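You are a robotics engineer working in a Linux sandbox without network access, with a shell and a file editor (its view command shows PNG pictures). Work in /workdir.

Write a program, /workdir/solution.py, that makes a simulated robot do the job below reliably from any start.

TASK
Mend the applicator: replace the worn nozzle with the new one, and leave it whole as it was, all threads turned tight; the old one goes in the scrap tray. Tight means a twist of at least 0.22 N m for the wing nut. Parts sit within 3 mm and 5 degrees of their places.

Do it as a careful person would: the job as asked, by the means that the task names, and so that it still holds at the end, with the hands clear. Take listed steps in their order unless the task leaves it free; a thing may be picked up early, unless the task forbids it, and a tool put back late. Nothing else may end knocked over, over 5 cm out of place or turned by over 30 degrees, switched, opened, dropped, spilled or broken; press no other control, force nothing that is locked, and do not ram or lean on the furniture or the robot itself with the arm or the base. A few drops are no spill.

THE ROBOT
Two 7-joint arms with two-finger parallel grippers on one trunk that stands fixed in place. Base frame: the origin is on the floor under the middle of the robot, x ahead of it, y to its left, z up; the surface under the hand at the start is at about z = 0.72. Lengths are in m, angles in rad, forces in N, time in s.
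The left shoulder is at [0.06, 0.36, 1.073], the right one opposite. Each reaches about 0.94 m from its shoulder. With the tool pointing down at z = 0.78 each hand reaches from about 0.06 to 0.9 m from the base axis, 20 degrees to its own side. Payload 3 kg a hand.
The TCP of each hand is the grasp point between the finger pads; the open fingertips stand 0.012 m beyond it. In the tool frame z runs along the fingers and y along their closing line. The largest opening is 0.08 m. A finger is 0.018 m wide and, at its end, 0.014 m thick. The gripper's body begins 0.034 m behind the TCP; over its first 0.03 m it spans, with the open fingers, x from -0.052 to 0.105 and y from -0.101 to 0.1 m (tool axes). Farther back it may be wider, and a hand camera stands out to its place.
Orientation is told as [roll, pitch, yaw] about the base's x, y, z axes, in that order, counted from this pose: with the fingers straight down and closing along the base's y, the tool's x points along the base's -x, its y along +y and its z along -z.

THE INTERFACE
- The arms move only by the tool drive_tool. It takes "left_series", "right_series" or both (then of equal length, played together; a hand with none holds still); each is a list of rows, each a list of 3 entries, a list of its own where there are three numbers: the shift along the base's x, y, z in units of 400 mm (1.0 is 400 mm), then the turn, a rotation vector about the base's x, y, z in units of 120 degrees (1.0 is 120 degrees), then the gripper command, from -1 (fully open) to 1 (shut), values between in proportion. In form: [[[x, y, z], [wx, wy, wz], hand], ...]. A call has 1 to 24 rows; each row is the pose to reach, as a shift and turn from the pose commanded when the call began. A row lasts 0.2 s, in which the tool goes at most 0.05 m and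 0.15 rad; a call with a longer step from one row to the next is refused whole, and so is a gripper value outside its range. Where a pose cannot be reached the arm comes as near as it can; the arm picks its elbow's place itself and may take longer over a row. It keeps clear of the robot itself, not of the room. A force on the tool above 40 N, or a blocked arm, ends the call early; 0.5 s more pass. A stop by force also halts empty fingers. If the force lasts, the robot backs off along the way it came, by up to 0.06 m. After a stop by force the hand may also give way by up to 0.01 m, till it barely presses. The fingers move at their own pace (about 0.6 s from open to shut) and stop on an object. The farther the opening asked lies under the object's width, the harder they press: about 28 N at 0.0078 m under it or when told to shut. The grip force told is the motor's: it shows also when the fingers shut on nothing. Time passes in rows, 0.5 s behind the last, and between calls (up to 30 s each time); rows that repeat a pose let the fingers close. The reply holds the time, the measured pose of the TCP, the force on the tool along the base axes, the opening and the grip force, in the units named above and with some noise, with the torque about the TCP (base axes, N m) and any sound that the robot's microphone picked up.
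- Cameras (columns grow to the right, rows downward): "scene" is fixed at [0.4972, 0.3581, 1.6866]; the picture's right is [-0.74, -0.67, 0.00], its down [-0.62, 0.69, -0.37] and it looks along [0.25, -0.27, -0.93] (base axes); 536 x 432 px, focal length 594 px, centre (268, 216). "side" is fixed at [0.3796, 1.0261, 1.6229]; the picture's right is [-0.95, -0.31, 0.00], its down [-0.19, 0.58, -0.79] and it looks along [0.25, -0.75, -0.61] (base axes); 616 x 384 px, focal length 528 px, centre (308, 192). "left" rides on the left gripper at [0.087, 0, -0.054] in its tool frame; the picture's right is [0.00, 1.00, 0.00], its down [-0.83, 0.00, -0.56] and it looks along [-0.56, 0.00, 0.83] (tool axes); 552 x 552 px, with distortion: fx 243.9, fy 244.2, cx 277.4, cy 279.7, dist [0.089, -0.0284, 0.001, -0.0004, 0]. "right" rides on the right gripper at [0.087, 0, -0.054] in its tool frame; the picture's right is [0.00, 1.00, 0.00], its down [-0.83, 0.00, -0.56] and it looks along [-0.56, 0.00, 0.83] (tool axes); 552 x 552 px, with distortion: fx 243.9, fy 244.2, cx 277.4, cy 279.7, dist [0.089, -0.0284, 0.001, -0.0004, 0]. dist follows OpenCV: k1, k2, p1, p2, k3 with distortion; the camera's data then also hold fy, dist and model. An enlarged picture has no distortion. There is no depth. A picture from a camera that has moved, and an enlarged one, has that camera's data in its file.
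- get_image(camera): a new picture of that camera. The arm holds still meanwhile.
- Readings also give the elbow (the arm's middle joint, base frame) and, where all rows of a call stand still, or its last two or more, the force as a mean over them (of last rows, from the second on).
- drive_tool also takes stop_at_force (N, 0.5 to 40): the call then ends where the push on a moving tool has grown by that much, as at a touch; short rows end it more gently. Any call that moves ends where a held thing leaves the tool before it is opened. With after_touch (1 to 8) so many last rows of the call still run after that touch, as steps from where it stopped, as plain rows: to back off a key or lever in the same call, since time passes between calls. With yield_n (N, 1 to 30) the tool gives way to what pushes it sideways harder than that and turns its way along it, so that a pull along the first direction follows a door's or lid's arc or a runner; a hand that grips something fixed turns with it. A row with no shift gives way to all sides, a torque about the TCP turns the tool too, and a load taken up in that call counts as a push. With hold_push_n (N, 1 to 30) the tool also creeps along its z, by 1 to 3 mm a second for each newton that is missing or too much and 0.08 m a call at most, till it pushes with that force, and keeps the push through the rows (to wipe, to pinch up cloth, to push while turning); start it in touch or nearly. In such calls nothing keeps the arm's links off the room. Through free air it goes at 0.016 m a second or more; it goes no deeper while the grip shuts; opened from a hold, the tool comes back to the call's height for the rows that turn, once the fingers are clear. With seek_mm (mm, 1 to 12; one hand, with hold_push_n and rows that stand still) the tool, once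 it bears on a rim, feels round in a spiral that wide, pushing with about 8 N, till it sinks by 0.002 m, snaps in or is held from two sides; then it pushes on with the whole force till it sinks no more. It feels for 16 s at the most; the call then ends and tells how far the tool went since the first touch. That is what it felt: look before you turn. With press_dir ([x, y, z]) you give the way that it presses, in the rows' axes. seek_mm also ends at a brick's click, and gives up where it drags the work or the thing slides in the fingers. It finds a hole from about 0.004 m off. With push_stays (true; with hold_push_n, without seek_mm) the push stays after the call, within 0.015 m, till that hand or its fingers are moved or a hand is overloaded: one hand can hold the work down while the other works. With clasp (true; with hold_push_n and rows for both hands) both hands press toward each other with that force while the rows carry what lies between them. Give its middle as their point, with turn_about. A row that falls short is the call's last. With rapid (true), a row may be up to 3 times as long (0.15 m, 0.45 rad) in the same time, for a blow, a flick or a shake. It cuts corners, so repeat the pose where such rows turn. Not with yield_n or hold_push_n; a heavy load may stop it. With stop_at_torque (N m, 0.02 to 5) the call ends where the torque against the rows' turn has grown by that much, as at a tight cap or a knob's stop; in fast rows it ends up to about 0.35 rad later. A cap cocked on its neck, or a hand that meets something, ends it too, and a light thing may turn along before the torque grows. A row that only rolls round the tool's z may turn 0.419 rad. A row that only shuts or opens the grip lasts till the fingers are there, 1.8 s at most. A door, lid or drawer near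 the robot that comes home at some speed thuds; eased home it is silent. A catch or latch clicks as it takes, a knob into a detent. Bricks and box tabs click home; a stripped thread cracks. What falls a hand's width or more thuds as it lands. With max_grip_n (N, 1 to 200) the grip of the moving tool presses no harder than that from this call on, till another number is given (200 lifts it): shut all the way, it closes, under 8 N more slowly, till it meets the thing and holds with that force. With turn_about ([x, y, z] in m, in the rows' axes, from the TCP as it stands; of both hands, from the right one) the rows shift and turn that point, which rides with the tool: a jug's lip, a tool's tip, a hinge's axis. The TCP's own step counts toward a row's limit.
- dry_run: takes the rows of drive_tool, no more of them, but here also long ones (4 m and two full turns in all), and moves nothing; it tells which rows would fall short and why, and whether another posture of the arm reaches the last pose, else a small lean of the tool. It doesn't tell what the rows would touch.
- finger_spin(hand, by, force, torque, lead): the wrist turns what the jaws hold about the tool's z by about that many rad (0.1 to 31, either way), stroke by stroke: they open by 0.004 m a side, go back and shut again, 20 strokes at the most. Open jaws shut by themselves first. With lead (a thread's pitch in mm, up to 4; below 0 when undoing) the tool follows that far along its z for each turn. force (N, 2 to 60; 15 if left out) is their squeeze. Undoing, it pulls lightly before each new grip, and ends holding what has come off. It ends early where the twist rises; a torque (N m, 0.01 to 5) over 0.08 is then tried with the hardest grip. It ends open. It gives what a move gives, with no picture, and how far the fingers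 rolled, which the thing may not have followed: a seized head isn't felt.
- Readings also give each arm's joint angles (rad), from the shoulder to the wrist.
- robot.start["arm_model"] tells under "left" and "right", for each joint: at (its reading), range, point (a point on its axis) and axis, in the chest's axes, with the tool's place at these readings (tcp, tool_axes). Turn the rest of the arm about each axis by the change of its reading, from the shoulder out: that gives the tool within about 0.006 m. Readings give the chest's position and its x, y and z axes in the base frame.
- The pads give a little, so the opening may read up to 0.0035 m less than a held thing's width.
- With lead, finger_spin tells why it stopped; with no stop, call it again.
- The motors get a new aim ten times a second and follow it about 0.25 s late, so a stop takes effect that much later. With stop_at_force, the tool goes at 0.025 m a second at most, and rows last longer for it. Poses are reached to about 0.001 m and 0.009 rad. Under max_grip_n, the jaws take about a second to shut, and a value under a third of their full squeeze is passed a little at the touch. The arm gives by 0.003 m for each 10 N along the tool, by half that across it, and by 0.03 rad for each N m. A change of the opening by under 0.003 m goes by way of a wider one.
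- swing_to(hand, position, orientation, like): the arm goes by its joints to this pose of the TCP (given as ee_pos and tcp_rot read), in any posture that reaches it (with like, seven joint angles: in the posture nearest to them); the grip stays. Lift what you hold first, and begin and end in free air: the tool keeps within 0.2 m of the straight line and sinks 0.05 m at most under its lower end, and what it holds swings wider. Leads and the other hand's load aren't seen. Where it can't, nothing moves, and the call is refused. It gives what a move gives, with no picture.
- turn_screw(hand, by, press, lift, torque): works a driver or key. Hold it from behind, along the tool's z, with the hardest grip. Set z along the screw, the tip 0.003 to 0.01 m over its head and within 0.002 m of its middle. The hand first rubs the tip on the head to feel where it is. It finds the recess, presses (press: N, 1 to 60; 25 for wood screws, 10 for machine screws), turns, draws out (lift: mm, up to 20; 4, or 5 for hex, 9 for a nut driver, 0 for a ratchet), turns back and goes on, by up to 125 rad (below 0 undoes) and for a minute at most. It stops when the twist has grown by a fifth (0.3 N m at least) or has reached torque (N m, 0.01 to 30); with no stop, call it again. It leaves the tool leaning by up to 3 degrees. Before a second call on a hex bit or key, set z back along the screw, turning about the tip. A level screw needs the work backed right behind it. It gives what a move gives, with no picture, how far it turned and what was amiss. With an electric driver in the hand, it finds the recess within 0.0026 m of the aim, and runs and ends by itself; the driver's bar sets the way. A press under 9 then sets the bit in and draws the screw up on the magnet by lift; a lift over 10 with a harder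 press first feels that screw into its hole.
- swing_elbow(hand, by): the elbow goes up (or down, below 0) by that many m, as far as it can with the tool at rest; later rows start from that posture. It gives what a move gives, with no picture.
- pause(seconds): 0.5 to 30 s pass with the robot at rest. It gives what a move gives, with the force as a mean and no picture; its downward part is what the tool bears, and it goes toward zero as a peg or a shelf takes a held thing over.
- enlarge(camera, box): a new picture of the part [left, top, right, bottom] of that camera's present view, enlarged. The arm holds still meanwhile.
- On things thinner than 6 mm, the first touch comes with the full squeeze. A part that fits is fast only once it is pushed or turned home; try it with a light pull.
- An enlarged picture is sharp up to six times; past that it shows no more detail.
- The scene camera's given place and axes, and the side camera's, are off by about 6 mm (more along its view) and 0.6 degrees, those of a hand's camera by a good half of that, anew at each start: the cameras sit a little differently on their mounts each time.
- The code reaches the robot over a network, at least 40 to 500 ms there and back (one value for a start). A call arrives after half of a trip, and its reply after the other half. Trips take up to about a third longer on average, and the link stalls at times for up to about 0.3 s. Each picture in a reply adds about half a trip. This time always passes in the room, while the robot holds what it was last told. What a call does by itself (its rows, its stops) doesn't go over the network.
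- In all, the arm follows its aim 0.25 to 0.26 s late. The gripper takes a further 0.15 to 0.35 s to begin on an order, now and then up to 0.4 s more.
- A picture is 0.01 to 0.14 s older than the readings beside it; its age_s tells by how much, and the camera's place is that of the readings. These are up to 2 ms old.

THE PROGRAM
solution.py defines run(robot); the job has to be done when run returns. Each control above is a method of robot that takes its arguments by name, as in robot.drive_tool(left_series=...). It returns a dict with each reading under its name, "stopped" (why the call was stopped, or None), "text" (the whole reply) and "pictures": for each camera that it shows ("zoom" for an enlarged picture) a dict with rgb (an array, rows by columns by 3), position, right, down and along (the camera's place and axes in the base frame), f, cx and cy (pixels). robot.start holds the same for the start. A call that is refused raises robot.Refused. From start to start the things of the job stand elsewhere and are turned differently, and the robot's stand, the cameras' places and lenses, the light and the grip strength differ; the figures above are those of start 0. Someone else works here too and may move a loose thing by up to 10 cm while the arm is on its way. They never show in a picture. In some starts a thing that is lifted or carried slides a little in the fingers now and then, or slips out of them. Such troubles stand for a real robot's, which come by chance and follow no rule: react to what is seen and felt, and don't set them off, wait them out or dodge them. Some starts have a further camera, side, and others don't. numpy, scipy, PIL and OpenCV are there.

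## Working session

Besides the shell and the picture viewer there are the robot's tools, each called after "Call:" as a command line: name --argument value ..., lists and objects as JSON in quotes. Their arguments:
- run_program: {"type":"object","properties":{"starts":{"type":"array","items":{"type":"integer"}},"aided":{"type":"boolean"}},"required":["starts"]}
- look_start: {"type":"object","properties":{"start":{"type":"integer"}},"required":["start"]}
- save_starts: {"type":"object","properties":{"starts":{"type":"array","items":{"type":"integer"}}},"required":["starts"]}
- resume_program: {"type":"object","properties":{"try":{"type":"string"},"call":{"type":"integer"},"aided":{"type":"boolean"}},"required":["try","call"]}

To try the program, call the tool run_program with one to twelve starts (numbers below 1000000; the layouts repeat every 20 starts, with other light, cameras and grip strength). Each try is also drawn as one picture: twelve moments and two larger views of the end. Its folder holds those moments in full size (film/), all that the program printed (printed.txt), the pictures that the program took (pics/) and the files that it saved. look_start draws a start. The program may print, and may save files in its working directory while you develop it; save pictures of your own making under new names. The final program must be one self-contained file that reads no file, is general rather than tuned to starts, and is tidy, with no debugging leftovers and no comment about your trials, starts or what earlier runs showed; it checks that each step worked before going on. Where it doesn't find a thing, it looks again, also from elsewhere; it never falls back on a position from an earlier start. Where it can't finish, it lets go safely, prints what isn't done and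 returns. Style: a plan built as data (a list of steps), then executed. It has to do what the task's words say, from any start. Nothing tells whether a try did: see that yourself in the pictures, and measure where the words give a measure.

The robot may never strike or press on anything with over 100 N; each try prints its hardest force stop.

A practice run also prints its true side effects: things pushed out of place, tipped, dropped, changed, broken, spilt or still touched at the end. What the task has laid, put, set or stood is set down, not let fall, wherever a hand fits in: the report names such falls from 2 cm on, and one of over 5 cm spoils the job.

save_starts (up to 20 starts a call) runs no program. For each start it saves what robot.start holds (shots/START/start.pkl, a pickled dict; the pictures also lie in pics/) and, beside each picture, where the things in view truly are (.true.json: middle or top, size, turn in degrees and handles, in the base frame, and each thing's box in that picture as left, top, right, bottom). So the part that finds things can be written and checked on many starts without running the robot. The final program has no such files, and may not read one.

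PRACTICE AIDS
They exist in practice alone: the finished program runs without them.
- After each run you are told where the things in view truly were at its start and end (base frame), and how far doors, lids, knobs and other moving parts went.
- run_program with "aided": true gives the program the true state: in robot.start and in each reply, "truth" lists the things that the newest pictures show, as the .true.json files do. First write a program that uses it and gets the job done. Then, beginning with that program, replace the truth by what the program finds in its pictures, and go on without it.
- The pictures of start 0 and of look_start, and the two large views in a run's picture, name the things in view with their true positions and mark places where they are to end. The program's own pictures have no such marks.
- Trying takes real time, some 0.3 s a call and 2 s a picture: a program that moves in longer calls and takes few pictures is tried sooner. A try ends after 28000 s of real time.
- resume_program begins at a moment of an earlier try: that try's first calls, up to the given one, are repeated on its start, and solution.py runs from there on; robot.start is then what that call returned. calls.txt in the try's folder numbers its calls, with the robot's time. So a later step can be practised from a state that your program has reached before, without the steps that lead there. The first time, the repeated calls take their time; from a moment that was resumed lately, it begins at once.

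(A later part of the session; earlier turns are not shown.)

View /workdir/runs/015_start1/film.png

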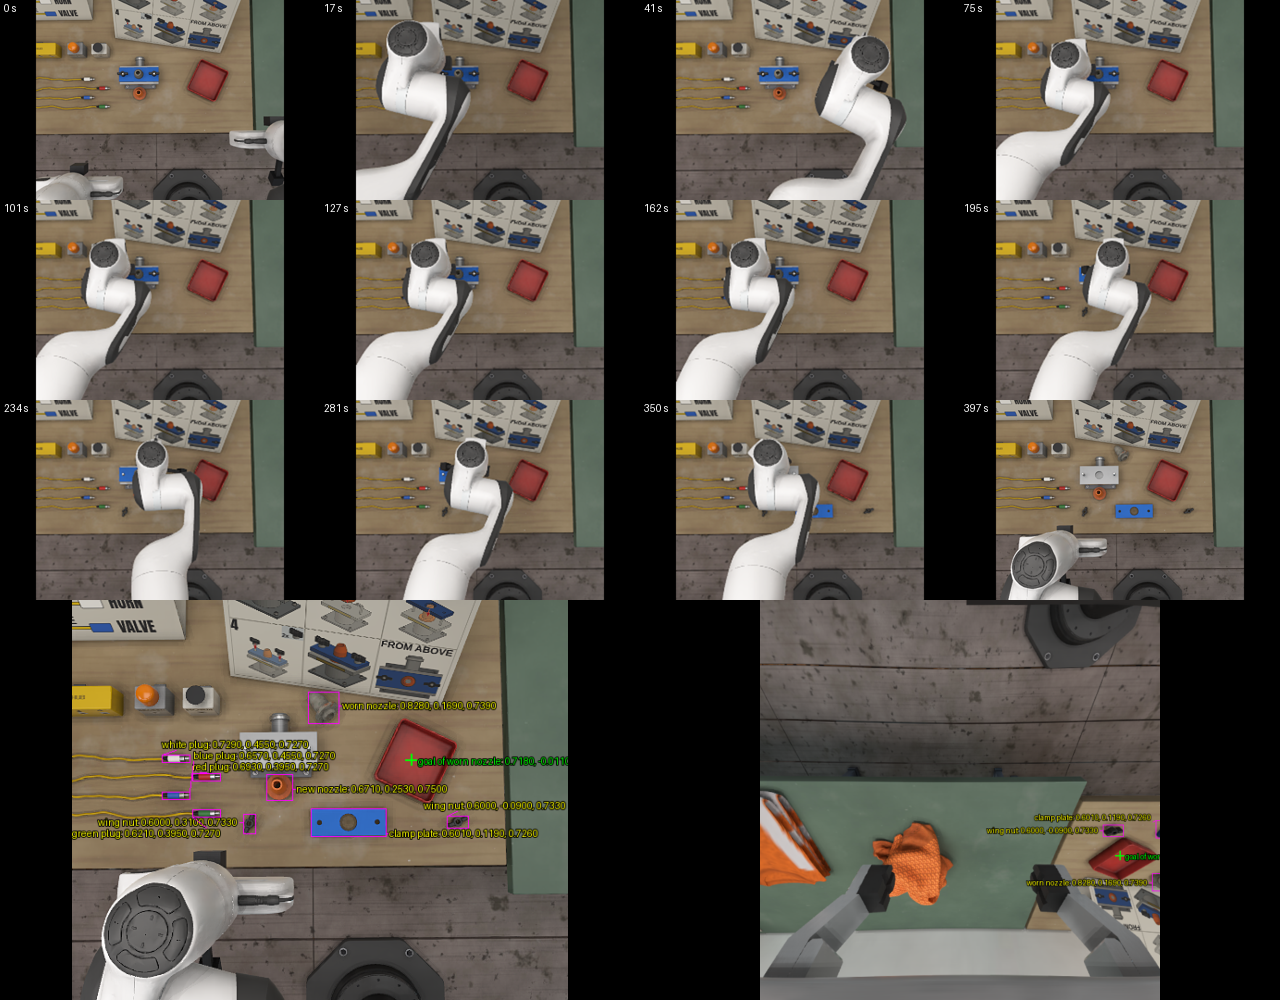

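```bash
cd /workdir && wc -l src/*.py && cat src/a_head.py src/b_vision.py
```

```text
  164 src/a_head.py
  253 src/b_vision.py
  100 src/c_bench.py
  132 src/d_arm.py
  284 src/e_job.py
  365 src/f_steps.py
   70 src/z_dev.py
 1368 total
"""Replace the worn nozzle of the mortar applicator and put the old one in the scrap tray.

The left hand does the work. Its camera is calibrated on the blue clamp plate; every part is
found by fitting its outline to the pictures, and every move is checked against a height map
of the bench. PLAN, at the end of the file, lists the steps.
"""
from dataclasses import dataclass
from typing import NamedTuple

import cv2
import numpy as np
from scipy import ndimage
from scipy.optimize import least_squares
from scipy.spatial.transform import Rotation

PI = np.pi
UP = np.array([0.0, 0.0, 1.0])
inv = np.linalg.inv


class Trouble(Exception):
    """A step could not be carried out."""


# ---------------------------------------------------------------- poses and shapes

def pose(at=(0, 0, 0), yaw=0.0, pitch=0.0, roll=0.0):
    """A 4x4 pose, turned about the base's x, y and z in that order."""
    frame = np.eye(4)
    frame[:3, :3] = Rotation.from_euler('xyz', [roll, pitch, yaw]).as_matrix()
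    frame[:3, 3] = at
    return frame


def nudge(change):
    """The pose for a shift (first three numbers) and a rotation vector (last three)."""
    frame = np.eye(4)
    frame[:3, :3] = cv2.Rodrigues(np.array(change[3:6], float))[0]
    frame[:3, 3] = change[:3]
    return frame


def shifted(frame, by):
    frame = frame.copy()
    frame[:3, 3] += by
    return frame


def carry(frame, points):
    return np.asarray(points) @ frame[:3, :3].T + frame[:3, 3]


def heading(frame):
    """The yaw of a frame, taken from its y axis (for the hand: the closing line)."""
    return float(np.arctan2(-frame[0, 1], frame[1, 1]))


def lean(frame):
    """The angle between a frame's z axis and the vertical."""
    return float(np.arccos(np.clip(frame[2, 2], -1, 1)))


def wrap(angle, period=2 * PI):
    return (angle + period / 2) % period - period / 2


def apart(a, b):
    """The level distance between two poses."""
    return float(np.linalg.norm(a[:2, 3] - b[:2, 3]))


def box(xs, ys, zs):
    return np.array([(x, y, z) for x in xs for y in ys for z in zs], float)


def turned(*profile, centre=(0.0, 0.0)):
    """The corners of a convex turned body given by (z, radius) pairs."""
    angles = np.linspace(0, 2 * PI, 28, endpoint=False)
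    return np.array([(centre[0] + r * np.cos(a), centre[1] + r * np.sin(a), z)
                     for z, r in profile for a in angles])


def rounded_box(half_x, half_y, radius, zs):
    return np.vstack([turned(*[(z, radius) for z in zs], centre=(sx * (half_x - radius), sy * (half_y - radius)))
                      for sx in (-1, 1) for sy in (-1, 1)])


# ---------------------------------------------------------------- the parts

# A shape is a list of convex pieces. Its frame stands on the middle of its underside, with x
# along the plate's length or the nut's wings. The applicator's frame is that of the seated plate.
PLATE = [box((-0.072, 0.072), (-0.026, 0.026), (0, 0.012))]
NOZZLE = [turned((0, 0.013), (0.0095, 0.013)),
          turned((0.0095, 0.025), (0.0155, 0.025)),
          turned((0.0155, 0.016), (0.042, 0.016), (0.061, 0.0104))]
NUT = [turned((0, 0.009), (0.0235, 0.009)),
       box((-0.0185, 0.0185), (-0.0037, 0.0037), (0.010, 0.0255))]
TRAY = [rounded_box(0.060, 0.065, 0.008, (0, 0.030))]
TRAY_WALLS = ([box((side * 0.057, side * 0.060), (-0.065, 0.065), (0, 0.030)) for side in (-1, 1)]
              + [box((-0.060, 0.060), (side * 0.062, side * 0.065), (0, 0.030)) for side in (-1, 1)])

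BENCH_ABOUT = 0.72      # height of the bench, until it has been measured
PLATE_SEAT = 0.068      # the seated plate's underside above the bench
NOZZLE_SEAT = -0.015    # the following heights count from there
BODY_TOP = -0.006
NUT_SEAT = 0.012
STUD_TOP = 0.026
STUD_SPAN = 0.056       # from the middle to each stud
TRAY_FLOOR = 0.004      # above the bench
THREAD_LEAD = 0.00125 / (2 * PI)    # a nut's rise for each radian

BODY = [box((-0.072, 0.072), (-0.032, 0.032), (-0.018, BODY_TOP)),
        box((-0.055, 0.055), (-0.045, 0.045), (-PLATE_SEAT, -0.058)),
        turned((-PLATE_SEAT, 0.028), (-0.018, 0.028)),
        box((-0.018, 0.018), (0, 0.068), (-0.056, -0.020))]
STUDS = [turned((BODY_TOP, 0.004), (STUD_TOP, 0.004), centre=(side * STUD_SPAN, 0)) for side in (-1, 1)]


@dataclass(frozen=True, eq=False)
class Kind:
    """How a kind of part looks, lies and is held."""
    shape: list
    colour: str
    rests: tuple = (0.0,)       # pitches at which it can lie on the bench
    period: float = PI          # the turn about its axis after which it looks the same
    grip_height: float = 0.0    # the TCP above its underside
    width: float = 0.0          # between the pads
    grip_pitches: tuple = (0.0,)
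    slips: tuple = ()           # the ways of sliding between the pads that its picture tells
    creases: tuple = ()         # faces at whose rim the colour ends when the next face is in shade

    @property
    def middle(self):
        return np.vstack(self.shape)[:, 2].max() / 2 * UP

    @property
    def opening(self):
        """The opening with which the fingers come to it and leave it."""
        return self.width + 0.018

    @property
    def spins(self):
        """The turns about its axis that make no difference."""
        return np.arange(0, 2 * PI - 1e-6, self.period)


@dataclass(eq=False)
class Part:
    name: str
    kind: Kind
    frame: np.ndarray = None


# Which of the shifts (0 to 2) and turns (3 to 5) a fit may change.
LEVEL, SHIFTS, FREE = (0, 1, 5), (0, 1, 2), (0, 1, 2, 3, 4, 5)
ALONG_PADS, IN_PADS, ON_AXIS = (0,), (0, 2, 4), (2, 5)

NOZZLE_PITCHES = tuple(np.radians(np.arange(-60, 61, 7.5)))
NOZZLE_CREASES = (turned((0.0155, 0.025)), turned((0.061, 0.0104)))
CLAMP_PLATE = Kind(PLATE, 'blue', grip_height=0.015, width=0.052, slips=IN_PADS, creases=(PLATE[0][1::2],))
WING_NUT = Kind(NUT, 'black', grip_height=0.019, width=0.017, slips=ON_AXIS)
NEW_NOZZLE = Kind(NOZZLE, 'orange', (0.0, 1.876), PI / 12, 0.034, 0.0315, NOZZLE_PITCHES, IN_PADS, NOZZLE_CREASES)
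WORN_NOZZLE = Kind(NOZZLE, 'grey', (0.0, 1.876), PI / 12, 0.034, 0.0315, NOZZLE_PITCHES)
SCRAP_TRAY = Kind(TRAY, 'red')


# ---------------------------------------------------------------- pictures

# Each rule is above zero on pixels of its colour; the picture is scaled to a mean tone of 150.
COLOURS = {
    'blue': lambda r, g, b: b - 1.55 * r - 8,
    'orange': lambda r, g, b: np.minimum(np.minimum(0.40 * r - b, 0.66 * r - g) - 3, g - b - 0.13 * r),
    'red': lambda r, g, b: np.minimum(0.60 * r - g - 2, 0.13 * r - g + b + 1),
    'black': lambda r, g, b: 62 - np.maximum(np.maximum(r, g), b),
    'grey': lambda r, g, b: np.minimum(np.minimum(b - 0.66 * r, 1.03 * r - np.maximum(g, b)), 120 - r),
}


def finger_pieces(opening):
    """The two fingers in the hand's frame (origin at the TCP, z back toward the wrist)."""
    gap = opening / 2
    finger = np.vstack([box((-0.009, 0.009), (gap, gap + 0.014), (-0.012, 0.009)),
                        box((-0.011, 0.011), (gap + 0.004, gap + 0.026), (0.036,))])
    return [finger, finger * [1, -1, 1]]


def camera_frame(picture):
    """The pose that a picture gives for its camera."""
    axes = np.column_stack([picture[name] for name in ('right', 'down', 'along')])
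    frame = pose(picture['position'])
    frame[:3, :3] = Rotation.from_matrix(axes).as_matrix()
    return frame


def widened(mask, pixels):
    return cv2.dilate(mask.astype(np.uint8), cv2.getStructuringElement(cv2.MORPH_ELLIPSE, (2 * pixels + 1,) * 2)) > 0


def borders(mask):
    return cv2.findContours(mask.astype(np.uint8), cv2.RETR_EXTERNAL, cv2.CHAIN_APPROX_NONE)[0]


def filled(mask):
    return cv2.drawContours(np.zeros(mask.shape, np.uint8), borders(mask), -1, 1, cv2.FILLED) > 0


class View:
    """One picture of the hand camera, and what can be measured in it."""

    def __init__(self, picture, mount, correction, opening):
        self.sharp = picture['rgb'].astype(np.float32)
        self.sharp *= 150 / np.percentile(self.sharp[::4, ::4].max(2), 60)
        self.rgb = cv2.GaussianBlur(self.sharp, (0, 0), 0.8)
        self.size = self.rgb.shape[:2]
        self.focal = np.array([picture['f'], picture.get('fy', picture['f'])])
        self.centre = np.array([picture['cx'], picture['cy']]) - 0.5
        self.dist = np.array(picture.get('dist', np.zeros(5)), float)
        self.told = camera_frame(picture)
        self.hand, self.opening = self.told @ inv(mount), opening
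        self.masks = {}
        self.correct(correction)

    def correct(self, correction):
        """Apply the camera's correction and mark the pixels that the hand itself hides."""
        self.camera = self.told @ correction
        self.blind = np.ones(self.size, bool)
        self.blind[3:-3, 3:-3] = False
        self.blind |= self.draw(finger_pieces(self.opening), self.hand, grow=4)
        self.blind[int(self.project(carry(self.hand, [(-0.010, 0, 0.033)]))[0, 1]):] = True

    def project(self, points):
        local = (np.asarray(points) - self.camera[:3, 3]) @ self.camera[:3, :3]
        x, y = (local[:, :2] / np.maximum(local[:, 2:], 1e-3)).T
        k1, k2, p1, p2, k3 = self.dist
        r2 = np.minimum(x * x + y * y, 2.8)
        radial = 1 + r2 * (k1 + r2 * (k2 + r2 * k3))
        bent = np.column_stack([x * radial + 2 * p1 * x * y + p2 * (r2 + 2 * x * x),
                                y * radial + p1 * (r2 + 2 * y * y) + 2 * p2 * x * y])
        return np.clip(bent * self.focal + self.centre, -5000, 5000)

    def straighten(self, pixels):
        """Pixels as points on the ideal image plane at distance 1."""
        matrix = np.array([[self.focal[0], 0, self.centre[0]], [0, self.focal[1], self.centre[1]], [0, 0, 1]])
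        return cv2.undistortPoints(np.array(pixels, float).reshape(-1, 1, 2), matrix, self.dist).reshape(-1, 2)

    def on_level(self, pixel, z):
        """Where the ray through a pixel meets the level z."""
        ray = self.camera[:3, :3] @ np.append(self.straighten([pixel])[0], 1)
        return self.camera[:3, 3] + ray * (z - self.camera[2, 3]) / min(ray[2], -0.05)

    def draw(self, shape, frame, grow=0):
        """The pixels that a shape covers, with a rim of so many more."""
        canvas = np.zeros(self.size, np.uint8)
        for piece in shape:
            hull = cv2.convexHull(np.round(self.project(carry(frame, piece)) * 16).astype(np.int32))
            cv2.fillConvexPoly(canvas, hull, 1, shift=4)
            if grow:
                cv2.polylines(canvas, [hull], True, 1, thickness=2 * grow, shift=4)
        return canvas > 0

    def at(self, mask, points):
        """A mask's values where these points show; false outside the picture."""
        cols, rows = np.round(self.project(points)).astype(int).T
        return mask[np.clip(rows, 0, self.size[0] - 1), np.clip(cols, 0, self.size[1] - 1)] & self.shows(rows, cols)

    def shows(self, rows, cols):
        return (rows >= 0) & (rows < self.size[0]) & (cols >= 0) & (cols < self.size[1])

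    def mask(self, colour):
        """The pixels of a colour, without specks."""
        if colour not in self.masks:
            found = (COLOURS[colour](*np.moveaxis(self.rgb, 2, 0)) > 0).astype(np.uint8)
            found = cv2.morphologyEx(found, cv2.MORPH_CLOSE, np.ones((3, 3)))
            self.masks[colour] = cv2.morphologyEx(found, cv2.MORPH_OPEN, np.ones((3, 3))) > 0
        return self.masks[colour] & ~self.blind

    def edge(self, kind, frame, reach, most=240):
        """Straightened points on the border of a part's colour near its outline, finer than a pixel."""
        near = self.draw(kind.shape, frame, grow=reach)
        contours = [c[:, 0] for c in borders(self.mask(kind.colour) & near) if len(c) >= 12]
        if not contours:
            return np.zeros((0, 2))
        points = np.vstack(contours)
        along = np.vstack([np.roll(c, -3, axis=0) - np.roll(c, 3, axis=0) for c in contours])
        keep = np.flatnonzero(~widened(self.blind | ~near, 2)[points[:, 1], points[:, 0]] & along.any(1))
        if len(keep) < 8:
            return np.zeros((0, 2))
        keep = keep[::1 + len(keep) // most]
        outward = along[keep, ::-1] * [-1, 1] / np.linalg.norm(along[keep], axis=1, keepdims=True)
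        points = points[keep] + 0.5 * outward
        steps = np.linspace(-2.5, 2.5, 11)
        for _ in range(2):
            across = (points[:, None] + steps[:, None] * outward[:, None]).astype(np.float32)
            profile = cv2.remap(self.sharp, across[..., 0], across[..., 1], cv2.INTER_LINEAR)
            contrast = profile[:, :1] - profile[:, -1:]
            share = ((profile - profile[:, -1:]) * contrast).sum(2) / ((contrast ** 2).sum(2) + 1)
            width = (share[:, 1:] + share[:, :-1]).sum(1) / 2 * (steps[1] - steps[0])
            points += np.clip(steps[0] + width, -1.2, 1.2)[:, None] * outward
        return self.straighten(points)

    def gaps(self, edge, kind, frame, camera=None):
        """How far, in pixels, straightened edge points lie from a part's outline or nearest crease."""
        camera = self.camera if camera is None else camera

        def outside(piece):
            local = (carry(frame, piece) - camera[:3, 3]) @ camera[:3, :3]
            flat = local[:, :2] / np.maximum(local[:, 2:], 5e-3)
            hull = flat[cv2.convexHull(flat.astype(np.float32), returnPoints=False)[:, 0]]
            sides = np.roll(hull, -1, axis=0) - hull
            normals = sides[:, ::-1] * [1, -1] / (np.linalg.norm(sides, axis=1, keepdims=True) + 1e-12)
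            return (edge @ normals.T - (hull * normals).sum(1)).max(1)

        gaps = np.min([outside(piece) for piece in kind.shape], axis=0)
        for other in map(outside, kind.creases):
            gaps = np.where(np.abs(other) < np.abs(gaps), other, gaps)
        return gaps * self.focal[0]


# ---------------------------------------------------------------- finding parts

TYPICAL_CHANGE = np.array([0.001] * 3 + [0.03] * 3)


def fit(kind, frame, views, axes=LEVEL, yaw=0.0):
    """Move a pose along the given axes (level ones, turned by yaw) until its outline fits the views."""
    axes = list(axes)
    for reach, tolerance in ((16, 4.0), (7, 0.8)):
        edges = [view.edge(kind, frame, reach) for view in views]
        about = pose(carry(frame, kind.middle), yaw)
        local = inv(about) @ frame

        def moved(steps):
            change = np.zeros(6)
            change[axes] = steps * TYPICAL_CHANGE[axes]
            return about @ nudge(change) @ local

        def misfit(steps):
            return np.concatenate([view.gaps(edge, kind, moved(steps)) for view, edge in zip(views, edges)]
                                  + [0.3 * steps])

        frame = moved(least_squares(misfit, np.zeros(len(axes)), loss='cauchy', f_scale=tolerance, max_nfev=15).x)
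    return frame


def roughness(kind, frame, views):
    """How far, in pixels, the colour's border lies from a pose's outline; strays count little."""
    gaps = np.concatenate([view.gaps(view.edge(kind, frame, 16), kind, frame) for view in views])
    return float(np.minimum(np.abs(gaps), 3.0).mean()) if len(gaps) > 20 else 3.0


def agreement(kind, frame, views, hidden):
    """The overlap (0 to 1) of a pose's outline with the part's colour, where nothing else hides it."""
    both = either = whole = 0
    for view, covered in zip(views, hidden):
        drawn = view.draw(kind.shape, frame) & ~view.blind
        near = view.draw(kind.shape, frame, grow=3 + int(0.2 * np.sqrt(drawn.sum())))
        seen = filled(view.mask(kind.colour) & near) & ~view.blind
        both += np.count_nonzero(drawn & seen)
        either += np.count_nonzero(drawn & ~covered | seen)
        whole += np.count_nonzero(drawn)
    return both / max(either, 0.4 * whole, 100)


def resting(kind, pitch, yaw, xy, level):
    """The pose of a part that lies on a level with its middle above xy."""
    frame = pose(yaw=yaw, pitch=pitch)
    lowest = carry(frame, np.vstack(kind.shape))[:, 2].min()
    frame[:3, 3] = np.append(xy - carry(frame, kind.middle)[:2], level - lowest)
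    return frame


def guesses(kind, views, levels):
    """For each patch of the part's colour and about its size, the pose that covers it best."""
    for view in views:
        _, labels, stats, centres = cv2.connectedComponentsWithStats(filled(view.mask(kind.colour)).astype(np.uint8))
        for label in 1 + np.flatnonzero(stats[1:, cv2.CC_STAT_AREA] > 80):
            patch = labels == label
            for level in levels:
                for pitch in kind.rests:
                    height = carry(resting(kind, pitch, 0.0, np.zeros(2), level), kind.middle)[2]
                    xy = view.on_level(centres[label], height)[:2]
                    area = view.draw(kind.shape, resting(kind, pitch, 0.0, xy, level)).sum()
                    if not Bench.covers(xy) or not 0.3 * area < stats[label, cv2.CC_STAT_AREA] < 2.5 * area:
                        continue
                    frames = [resting(kind, pitch, yaw, xy, level)
                              for yaw in np.arange(0, 2 * PI if pitch else kind.period, PI / 8)]
                    drawn = [view.draw(kind.shape, frame) for frame in frames]
                    yield frames[int(np.argmax([(d & patch).sum() / (d | patch).sum() for d in drawn]))]


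def locate(kind, views, hidden, levels, taken=()):
    """The pose that agrees best with all views, away from the taken places, and how well it agrees."""
    frames = [frame for frame in guesses(kind, views, levels) if all(apart(frame, other) > 0.015 for other in taken)]
    frames.sort(key=lambda frame: -agreement(kind, frame, views, hidden))
    frames = [fit(kind, frame, views) for frame in frames[:6]]
    scores = [agreement(kind, frame, views, hidden) for frame in frames]
    return (frames[int(np.argmax(scores))], max(scores)) if frames else (None, 0.0)


def calibrate(views, plate):
    """The plate's pose at its known height, and the camera's correction, from views all round it."""
    edges = [view.edge(CLAMP_PLATE, plate, 14, most=400) for view in views]
    scale = np.array([0.001, 0.001, 0.01] + [0.001] * 3 + [0.004] * 3)

    def poses(steps):
        x, y, yaw, *correction = steps * scale
        return plate @ pose((x, y, 0), yaw), nudge(correction)

    def misfit(steps):
        frame, correction = poses(steps)
        return np.concatenate([view.gaps(edge, CLAMP_PLATE, frame, view.told @ correction)
                               for view, edge in zip(views, edges)] + [0.3 * steps[3:]])

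    steps = np.zeros(9)
    for tolerance in (4.0, 1.0, 0.4):
        steps = least_squares(misfit, steps, loss='cauchy', f_scale=tolerance, max_nfev=30).x
    return poses(steps)
```

```bash
cd /workdir && cat src/c_bench.py src/d_arm.py
```

```text
# ---------------------------------------------------------------- the height map

def surface_points(xs, ys, z, spacing=0.008):
    """Points spread over a level rectangle."""
    return box(*[np.linspace(low, high, 2 + int((high - low) / spacing)) for low, high in (xs, ys)], (z,))


HAND_BODY = np.vstack([surface_points((-0.032, 0.032), (-0.102, 0.102), 0.034),
                       surface_points((-0.108, 0.053), (-0.025, 0.025), 0.036),
                       surface_points((-0.125, 0.065), (-0.030, 0.030), 0.075, 0.02),
                       turned((0.10, 0.06), (0.15, 0.06), (0.20, 0.07))])


def hand_points(opening):
    """Points on the hand's underside, in its own frame."""
    gap = opening / 2
    finger = np.vstack([surface_points((-0.009, 0.009), (gap, gap + 0.014), -0.012),
                        surface_points((-0.010, 0.010), (gap, gap + 0.020), 0.009),
                        surface_points((-0.011, 0.011), (gap, gap + 0.026), 0.022)])
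    return np.vstack([HAND_BODY, finger, finger * [1, -1, 1]])


def shape_points(shape):
    """Points on a shape's corners and all over the underside of its boxes."""
    boxes = [piece for piece in shape if len(piece) == 8]
    return np.vstack(list(shape) + [surface_points(*zip(b.min(0)[:2], b.max(0)[:2]), b[:, 2].min()) for b in boxes])


def wood_masks(views):
    """In each view, the pixels that have the tint of the bench top."""
    tints = [np.log((view.rgb[..., ::2] + 4) / (view.rgb[..., 1:2] + 4)) for view in views]
    samples = np.vstack([tint[~view.blind][::20] for view, tint in zip(views, tints)])
    wood = np.median(samples[(samples[:, 0] - samples[:, 1] > 0.3) & (samples[:, 0] < 0.45)], axis=0)
    masks = []
    for view, tint in zip(views, tints):
        red, blue = np.moveaxis(tint - wood, 2, 0)
        other = (np.abs(red + 0.3 * blue) > 0.08) | (blue > 0.10) | (blue < -0.22) | (view.rgb[..., 0] < 70)
        other = cv2.medianBlur(other.astype(np.uint8), 3) | view.blind
        masks.append(widened(~widened(other, 5), 4))
    return masks


class Bench:
    """Where the bench is bare, and how tall the things on it are at most."""
    CELL = 0.005
    CORNER = np.array([0.35, -0.50])
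    CELLS = (150, 260)
    WALL, SLOPE = 0.04, 1.8     # above a wall of this height, unknown things rise at this slope at most

    def __init__(self, views, level, solids):
        """Carve away the space through which the bench top shows; leave out the known solids."""
        self.level = level
        self.spots = self.CORNER + self.CELL * np.moveaxis(np.indices(self.CELLS), 0, 2)
        wood = wood_masks(views)
        tall, footing = np.zeros(self.CELLS), None
        for height in np.arange(0.002, 0.2, 0.008):
            asked = (tall > height - 0.004) | (height < self.WALL)
            points = np.column_stack([self.spots[asked], np.full(asked.sum(), level + height)])
            asked[asked] = ~np.any([view.at(mask, points) for view, mask in zip(views, wood)], axis=0)
            tall[asked] = height + 0.008
            footing = asked if footing is None else footing
        pieces, _ = ndimage.label(ndimage.binary_opening(~footing, iterations=2))
        top = pieces == 1 + np.argmax(np.bincount(pieces.ravel())[1:])
        specks, _ = ndimage.label(footing)
        footing &= np.bincount(specks.ravel())[specks] > 8
        known = widened(self.painted(np.zeros(self.CELLS), solids) > 0, 3)
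        inward = self.CELL * ndimage.distance_transform_edt(ndimage.binary_closing(footing & ~known, iterations=2))
        tall = np.where(known | ~widened(footing, 4), 0, np.minimum(tall, self.WALL + self.SLOPE * inward))
        self.off = ~np.maximum.accumulate(top, axis=0)
        self.ground = level + np.where(self.off, 0.02, tall)

    @classmethod
    def covers(cls, xy):
        return bool(np.all((xy > cls.CORNER) & (xy < cls.CORNER + cls.CELL * np.array(cls.CELLS))))

    def painted(self, heights, solids):
        """A height map with these (shape, frame) pairs standing on it."""
        for shape, frame in solids:
            for piece in shape:
                points = carry(frame, piece)
                cells = np.round((points[:, 1::-1] - self.CORNER[::-1]) / self.CELL * 16).astype(np.int32)
                cover = cv2.fillConvexPoly(np.zeros(self.CELLS, np.uint8), cv2.convexHull(cells), 1, shift=4)
                heights = np.where(cover, np.maximum(heights, points[:, 2].max()), heights)
        return heights

    def padded(self, solids, pad):
        """The heights with the solids, and everything wider by pad."""
        size = 2 * round(pad / self.CELL) + 1
        return cv2.dilate(self.painted(self.ground, solids), cv2.getStructuringElement(cv2.MORPH_ELLIPSE, (size, size)))

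    def lookup(self, grid, points):
        cells = np.clip(np.round((points[..., :2] - self.CORNER) / self.CELL).astype(int), 0, np.array(self.CELLS) - 1)
        return grid[cells[..., 0], cells[..., 1]]

    def room(self, heights, frames, points):
        """For each frame, the least height of its points above the map."""
        placed = points @ frames[:, :3, :3].transpose(0, 2, 1) + frames[:, None, :3, 3]
        return (placed[..., 2] - self.lookup(heights, placed)).min(1)


# ---------------------------------------------------------------- an arm

class Aim(NamedTuple):
    """A pose of the hand with its opening. The yaw is not wrapped: the wrist cannot go right round."""
    x: float
    y: float
    z: float
    yaw: float = 0.0
    pitch: float = 0.0
    roll: float = 0.0
    opening: float = 0.08

    @property
    def frame(self):
        return pose(self[:3], self.yaw, self.pitch, self.roll)

    def but(self, **changes):
        return self._replace(**changes)

    def raised(self, by):
        return self._replace(z=self.z + by)


class Arm:
    """Moves one hand to absolute aims and keeps track of the pose last commanded."""
    ROWS = 24
    GIVE = np.array([0.00015, 0.00015, 0.0003])     # m for each N
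    WRIST_MIDDLE, WRIST_PLAY = -0.785, 2.5          # the hand's yaw, counted from the arm's bearing
    REACH = 0.719                                   # from the shoulder to the wrist

    def __init__(self, robot, side):
        self.robot, self.side = robot, side
        start = robot.start
        self.shoulder = np.add(start['chest position'], start['arm_model'][side]['point'][1])
        self.aim = Aim(0, 0, 0)
        self.read(start)
        self.aim = self.at

    def read(self, reply):
        def reading(name):
            return reply[f'{self.side}_{name}']
        roll, pitch, yaw = reading('tcp_rot')
        yaw = self.aim.yaw + wrap(yaw - self.aim.yaw)
        self.at = Aim(*reading('ee_pos'), yaw, pitch, roll, reading('grip_width'))
        self.force = np.array(reading('wrist_force'))
        self.twist = reading('wrist_torque')[2]
        self.stopped = reply['stopped']

    def bearing(self, at):
        """The direction of a place from the shoulder."""
        return np.arctan2(at[..., 1] - self.shoulder[1], at[..., 0] - self.shoulder[0])

    def aim_for(self, frame, opening):
        roll, pitch, yaw = Rotation.from_matrix(frame[:3, :3]).as_euler('xyz')
        middle = self.bearing(frame[:3, 3]) + self.WRIST_MIDDLE
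        return Aim(*frame[:3, 3], middle + wrap(yaw - middle), pitch, roll, opening)

    def spare_reach(self, frames):
        """How much nearer than its full stretch the arm holds each of these hand poses."""
        axes = frames[:, :3, 2]
        back = self.shoulder - frames[:, :3, 3] - 0.207 * axes
        along = (back * axes).sum(1)
        return self.REACH - np.hypot(along, np.linalg.norm(back - along[:, None] * axes, axis=1) - 0.088)

    def within_reach(self, aim):
        """The aim, drawn toward the shoulder if the arm would have to stretch for it."""
        short = max(0.014 - self.spare_reach(aim.frame[None])[0], 0)
        bearing = self.bearing(np.array(aim[:3]))
        return aim.but(x=aim.x - short * np.cos(bearing), y=aim.y - short * np.sin(bearing))

    def strain(self, frames):
        """How awkward these hand poses are for the arm; from about 10 on they are out of its range."""
        spare = self.spare_reach(frames)
        yaw = np.arctan2(-frames[:, 0, 1], frames[:, 1, 1]) - self.bearing(frames[:, :3, 3])
        return (np.interp(spare, [-0.1, 0.004, 0.010, 0.030], [100, 10, 0.5, 0])
                + 20 * (np.abs(wrap(yaw - self.WRIST_MIDDLE)) > self.WRIST_PLAY) + 0.05 * np.abs(wrap(yaw))
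                + np.interp(np.arccos(np.clip(frames[:, 2, 2], -1, 1)), [0, 1.0, 1.2, PI], [0, 1, 20, 100])
                + 20 * np.abs(frames[:, 2, 1]))

    def move(self, *aims, step=0.04, turn=0.14, hold=0, **guards):
        """Go straight from aim to aim. Returns whether one of the given guards ended the move."""
        path = [np.array(self.aim)]
        for aim in aims:
            start, change = path[-1], np.array(aim) - path[-1]
            count = max(np.linalg.norm(change[:3]) / step, np.abs(change[3:6]).sum() / turn, 1)
            path += [start + change * share for share in np.linspace(0, 1, int(np.ceil(count)) + 1)[1:]]
        path = path[1:] + [path[-1]] * hold
        for rows in np.array_split(np.array(path), np.ceil(len(path) / self.ROWS)):
            self.drive([Aim(*row) for row in rows], guards)
            if self.stopped and not guards:
                raise Trouble(f'a move was stopped ({self.stopped})')
            if self.stopped:
                return True
        return False

    def drive(self, aims, guards):
        """One call of drive_tool."""
        origin, spin, rows = self.aim, np.zeros(3), []
        for aim in aims:
            turn = Rotation.from_matrix(aim.frame[:3, :3] @ origin.frame[:3, :3].T).as_rotvec()
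            other_way = turn * (1 - 2 * PI / max(np.linalg.norm(turn), 1e-9))
            spin = min(turn, other_way, key=lambda way: np.linalg.norm(way - spin))
            rows.append([(np.subtract(aim[:3], origin[:3]) / 0.4).tolist(), (spin / np.radians(120)).tolist(),
                         float(np.clip(1 - aim.opening / 0.04, -1, 1))])
        self.aim = aims[-1]
        try:
            self.read(self.robot.drive_tool(**{f'{self.side}_series': rows}, **guards))
        except self.robot.Refused as reason:
            self.aim = origin
            raise Trouble(f'a move was refused ({reason})')
        aim, felt = np.array(self.aim), np.array(self.at.but(opening=self.aim.opening))
        felt[:3] -= self.GIVE * self.force
        if 'seek_mm' in guards:
            aim[:3] = felt[:3]
        elif self.stopped and 'the measured one' in self.stopped:
            aim = np.array(self.at.but(opening=self.aim.opening))
        elif self.stopped:
            aim = np.where(np.abs(aim - felt) > 0.0015, felt, aim)
        elif np.linalg.norm(felt[:3] - aim[:3]) > 0.006:
            aim, self.stopped = felt, 'the hand fell short of its aim'
        elif np.linalg.norm(self.force) < 3 and abs(self.twist) < 0.15:
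            aim += 0.25 * (felt - aim)
        self.aim = Aim(*aim)

    def set_opening(self, opening):
        self.move(self.aim.but(opening=opening))

    def lower(self, z, step=0.002):
        """Go down to z, or till something is touched. Returns whether it was."""
        return self.move(self.aim.but(z=z), step=step, stop_at_force=4)
```

```bash
cd /workdir && cat src/e_job.py
```

```text
# ---------------------------------------------------------------- looking and handling

HOVER = 0.055       # the hand looks at a part from this far above its grip
SURE = 0.72         # least agreement of outline and colour for a part to count as seen


class Worker:
    """What the left hand knows of the bench, and how it fetches and puts things."""

    def __init__(self, robot):
        self.robot = robot
        self.arm = Arm(robot, 'left')
        self.mount = inv(self.arm.at.frame) @ camera_frame(robot.start['pictures']['left'])
        self.correction = np.eye(4)
        self.applicator = self.bench = None
        self.parts = {}
        self.held = self.grip = None    # the part in the hand, and the hand's pose in its frame
        self.reserved = []              # (shape, frame) pairs: room that is kept free for the plate
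        self.bumps = []                 # hand poses that met something unforeseen

    # What is where.

    def solids(self, without=None):
        """The applicator and the parts that lie about, as (shape, frame) pairs."""
        return [(BODY + STUDS, self.applicator)] + [
            (part.kind.shape, part.frame) for part in self.parts.values()
            if part.frame is not None and part is not without and part is not self.held]

    def obstacles(self, without=None):
        """The solids, with the tray open at the top."""
        return [(TRAY_WALLS if shape is TRAY else shape, frame) for shape, frame in self.solids(without)]

    def look(self):
        return View(self.robot.get_image(camera='left')['pictures']['left'], self.mount, self.correction,
                    self.arm.at.opening)

    def hidden(self, part, views):
        """In each view, the pixels where other things may hide this part."""
        solids = [(shape, frame) for shape, frame in self.obstacles(without=part)]
        if self.held not in (None, part):
            solids.append((self.held.kind.shape, self.arm.at.frame @ inv(self.grip)))
        return [np.any([view.draw(shape, frame, grow=1) for shape, frame in solids], axis=0) for view in views]

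    def confirm(self, part, views, axes=LEVEL):
        """Whether the part shows about where it is thought to be; if so, its pose is renewed."""
        frame = fit(part.kind, part.frame, views, axes)
        seen = agreement(part.kind, frame, views, self.hidden(part, views)) > SURE
        if seen:
            part.frame = frame
        return seen

    def spot(self, part, views):
        """Whether the part shows anywhere in these views; if so, its pose is renewed."""
        level = self.applicator[2, 3] - PLATE_SEAT
        twins = [other.frame for other in self.parts.values() if other.kind is part.kind and other is not part]
        frame, score = locate(part.kind, views, self.hidden(part, views), [level], twins)
        if score > SURE:
            part.frame = frame
        return score > SURE

    def view_of(self, xy, yaw, height):
        """A picture of a place from this height above the bench, the camera being turned by yaw."""
        at = np.append(np.asarray(xy) - 0.04 * np.array([np.cos(yaw), np.sin(yaw)]), self.bench.level + height)
        self.travel(self.arm.within_reach(Aim(*at, yaw, opening=0.0 if self.held else 0.08)))
        return self.look()

    def search(self, part):
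        """Find a part: first round the place where it was, then all over the bench."""
        x, y = self.applicator[:2, 3]
        places = [(x - 0.08, y - 0.15), (x - 0.08, y + 0.10), (x + 0.05, y - 0.25), (x + 0.05, y)]
        if part.frame is not None:
            places.insert(0, part.frame[:2, 3])
        for place in places:
            yaws = sorted((-1.3, 0.0, 1.0), key=lambda yaw: abs(yaw - self.arm.aim.yaw))
            if self.spot(part, [self.view_of(place, yaw, 0.19) for yaw in yaws]):
                return
        raise Trouble(f'the {part.name} is nowhere to be seen')

    # Choosing poses and ways.

    def cost_function(self, part):
        """A function that tells how bad hand poses at a part are, for lack of room or of reach."""
        obstacles, points = self.obstacles(without=part), hand_points(part.kind.opening)
        maps = [(self.bench.padded(obstacles, pad), weight) for pad, weight in ((0.0, 8), (0.005, 2), (0.015, 0.8))]

        def cost(frames):
            frames = np.array(frames)
            total = self.arm.strain(frames)
            for heights, weight in maps:
                total += weight * np.interp(self.bench.room(heights, frames, points), [-0.05, -0.004, 0.002], [2, 1, 0])
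            for bump in self.bumps:
                total += 5 * (np.abs(frames - bump)[:, :3] * [1, 1, 1, 25] < 0.35).all((1, 2))
            return total
        return cost

    def choose_grip(self, part, places):
        """The hand's pose in the part's frame that serves best both here and at one of the places."""
        kind = part.kind
        cost = self.cost_function(part)
        frames, extra = np.array([frame for frame, _ in places]), np.array([extra for _, extra in places])
        choices = []
        for pitch in kind.grip_pitches:
            grips = np.array([pose(UP * kind.grip_height, spin, pitch) for spin in kind.spins])
            here = cost(part.frame @ grips)
            choices += [(here[i] + (cost(frames @ grips[i]) + extra).min(), grips[i]) for i in np.argsort(here)[:2]]
        return min(choices, key=lambda choice: choice[0])[1]

    def best_place(self, part, grip, places):
        """Of these (pose, extra cost) pairs, the best pose for a part held in this way."""
        costs = self.cost_function(part)([frame @ grip for frame, _ in places]) + [extra for _, extra in places]
        return places[int(np.argmin(costs))][0]

    def choose_place(self, places):
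        return self.best_place(self.held, self.grip, places)

    def room_under(self, aims, pad):
        """For each aim, how far the hand and its load could sink before they meet something."""
        points = hand_points(self.arm.at.opening if self.held else max(aim.opening for aim in aims))
        if self.held:
            points = np.vstack([points, carry(inv(self.grip), shape_points(self.held.kind.shape))])
        return self.bench.room(self.bench.padded(self.obstacles(), pad), np.array([aim.frame for aim in aims]), points)

    def travel(self, goal):
        """Go to an aim, just high enough to clear everything; where the map shows no room, by feel."""
        start = self.arm.aim
        change = np.subtract(goal, start)
        count = int(max(np.linalg.norm(change[:2]) / 0.035, np.abs(change[3:6]).sum() / 0.13)) + 1
        line = [self.arm.within_reach(Aim(*(start + change * share))) for share in np.arange(1, count) / count]
        line = [start, *line, goal]
        if np.linalg.norm(change[:2]) > 0.006 or np.abs(change[3:6]).sum() > 0.1:
            need = np.array([aim.z for aim in line]) + np.maximum(0.012 - self.room_under(line, 0.02), 0)
            need = ndimage.maximum_filter1d(need, 3)
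            need = np.minimum(np.maximum.accumulate(need), np.maximum.accumulate(need[::-1])[::-1])
            line = [aim.but(z=z) for aim, z in zip(line, need)]
            line.insert(1, line[0])
        lack = max(0.002 - self.room_under([goal], 0.005)[0], 0)
        self.arm.move(*line[:-1], line[-1].but(z=max(line[-1].z, goal.z + lack)), goal.raised(lack), step=0.045, hold=1)
        if lack:
            self.descend(goal)
        self.check_hold()

    def free_places(self, part):
        """Bare spots where a part can stand out of the way, as (pose, extra cost) pairs."""
        bench = self.bench
        solids = self.solids(without=part) + ([] if part.kind is CLAMP_PLATE else self.reserved)
        taken = bench.painted(bench.ground, solids) > bench.level + 0.005
        room = bench.CELL * ndimage.distance_transform_edt(~taken)
        to_edge = bench.CELL * ndimage.distance_transform_edt(~bench.off)
        spots = bench.spots[::2, ::2].reshape(-1, 2)
        frames = np.array([shifted(np.eye(4), (*xy, bench.level)) for xy in spots[bench.lookup(room, spots) > 0.03]])
        frames = frames[self.arm.spare_reach(frames) > 0.012]
        frames = np.concatenate([frames @ pose(yaw=yaw) for yaw in np.arange(-PI, PI, PI / 4)])
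        corners = np.vstack(part.kind.shape)
        outline = surface_points(*zip(corners.min(0)[:2], corners.max(0)[:2]), 0, 0.02)
        placed = outline @ frames[:, :3, :3].transpose(0, 2, 1) + frames[:, None, :3, 3]
        extra = (np.interp(bench.lookup(room, placed).min(1), [0.005, 0.02, 0.045], [20, 2, 0])
                 + np.interp(bench.lookup(to_edge, placed).min(1), [0.015, 0.035, 0.07], [20, 2, 0])
                 + 5 * np.linalg.norm(frames[:, :2, 3] - part.frame[:2, 3], axis=1))
        for other in self.parts.values():
            if other is not part and other.kind in (SCRAP_TRAY, NEW_NOZZLE):
                extra += np.interp(np.linalg.norm(frames[:, :2, 3] - other.frame[:2, 3], axis=1), [0.06, 0.13], [2, 0])
        return [(frames[i], extra[i]) for i in np.argsort(extra)[:1500]]

    # Fetching and putting.

    def check_hold(self):
        """Keep the held part's pose up to date, and notice if it is gone."""
        part = self.held
        if part:
            part.frame = self.arm.at.frame @ inv(self.grip)
            if self.arm.at.opening < 0.5 * part.kind.width:
                self.held = None
                raise Trouble(f'the {part.name} slipped out of the fingers')

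    def shut_on(self, part):
        self.arm.set_opening(0.0)
        if abs(self.arm.at.opening - part.kind.width) > 0.004:
            raise Trouble(f'the fingers did not close on the {part.name} as they should')

    def descend(self, goal):
        """Lower the hand to an aim, feeling for anything in its way."""
        if self.arm.move(goal, step=0.005, stop_at_force=5) and self.arm.at.z > goal.z + 0.003:
            self.bumps.append(goal.frame)
            raise Trouble('the hand met something on its way down')

    def take(self, part, places, unseen=False):
        """Look for a part, grip it so that it can go to one of the places, and lift it."""
        if self.held is part:
            return
        for _ in range(4):
            planned = part.frame
            grip = self.choose_grip(part, places)
            self.travel(self.arm.aim_for(planned @ grip, part.kind.opening).raised(HOVER))
            if unseen:
                break
            view = self.look()
            if not self.confirm(part, [view]) and not self.spot(part, [view]):
                self.search(part)
            elif apart(planned, part.frame) < 0.006 and abs(lean(planned) - lean(part.frame)) < 0.2:
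                break
        else:
            raise Trouble(f'the {part.name} does not stay where it was seen')
        if part.kind.period < PI:
            grip = inv(part.frame) @ shifted(planned @ grip, part.frame[:3, 3] - planned[:3, 3])
        goal = self.arm.aim_for(part.frame @ grip, self.arm.aim.opening)
        self.arm.move(goal.raised(HOVER))
        self.descend(goal)
        self.shut_on(part)
        part.frame = shifted(self.arm.at.frame @ inv(grip), UP * (goal.z - self.arm.at.z))
        if not unseen:
            part.frame = fit(part.kind, part.frame, [self.look()], ALONG_PADS, goal.yaw)
        self.held, self.grip = part, inv(part.frame) @ self.arm.at.frame
        self.lift(0.03)

    def lift(self, height):
        """Draw the held part straight up."""
        caught = self.arm.move(self.arm.aim.raised(height), step=0.005, stop_at_force=12)
        self.check_hold()
        if caught:
            raise Trouble(f'the {self.held.name} does not come up')

    def check_grip(self):
        """See whether the held part has slid between the pads, and to where."""
        part, kind = self.held, self.held.kind
        if not kind.slips:
            return
        view = self.look()
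        before, yaw = view.hand @ inv(self.grip), heading(view.hand)
        frames = [fit(kind, shifted(before, view.hand[:3, 0] * off), [view], kind.slips, yaw)
                  for off in ((-0.004, 0.0, 0.004) if kind.slips is IN_PADS else (0.0,))]
        frame = min(frames, key=lambda frame: roughness(kind, frame, [view]))
        plainly = roughness(kind, frame, [view]) < 0.75 * roughness(kind, before, [view]) - 0.1
        if plainly and np.linalg.norm(carry(frame, kind.middle) - carry(before, kind.middle)) < 0.02:
            part.frame, self.grip = frame, inv(frame) @ view.hand

    def aim_to_put(self, frame):
        return self.arm.aim_for(frame @ self.grip, 0.0)

    def release(self):
        self.held = None
        self.arm.set_opening(min(self.arm.at.opening + 0.017, 0.08))

    def back_off(self):
        self.arm.move(self.arm.aim.raised(HOVER), step=0.02, hold=1)

    def set_down(self, place):
        """Stand the held part at this pose, let go and look at it."""
        part = self.held
        self.travel(self.aim_to_put(place).raised(0.025))
        self.check_grip()
        goal = self.aim_to_put(place)
        self.arm.move(goal.raised(0.016))
        touched = self.arm.lower(goal.z - 0.012)
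        self.check_hold()
        if not touched or part.frame[2, 3] > place[2, 3] + 0.013:
            self.bumps.append(goal.frame)
            raise Trouble(f'the {part.name} found no footing where it was to stand')
        self.release()
        part.frame = pose((*part.frame[:2, 3], place[2, 3]), heading(part.frame))
        self.back_off()
        if not self.confirm(part, [self.look()]):
            self.search(part)

    def push_home(self, seat, entry, slack):
        """Lower the held part on to its seat, which it enters this much higher, and let go."""
        part = self.held
        for _ in range(3):
            self.travel(self.aim_to_put(seat).raised(entry + 0.008))
            self.check_grip()
            goal = self.aim_to_put(seat)
            self.arm.move(goal.raised(entry + 0.005), hold=1)
            self.arm.lower(goal.z - 0.004)
            self.check_hold()
            if part.frame[2, 3] > seat[2, 3] + slack:
                self.arm.move(self.arm.aim, hold=2, hold_push_n=6, seek_mm=5)
                self.check_hold()
            if abs(part.frame[2, 3] - seat[2, 3]) < slack and apart(part.frame, seat) < 0.006:
                self.release()
                return
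            self.lift(goal.z + entry + 0.008 - self.arm.aim.z)
        self.set_down(self.choose_place(self.free_places(part)))
        raise Trouble(f'the {part.name} does not go into its place')
```

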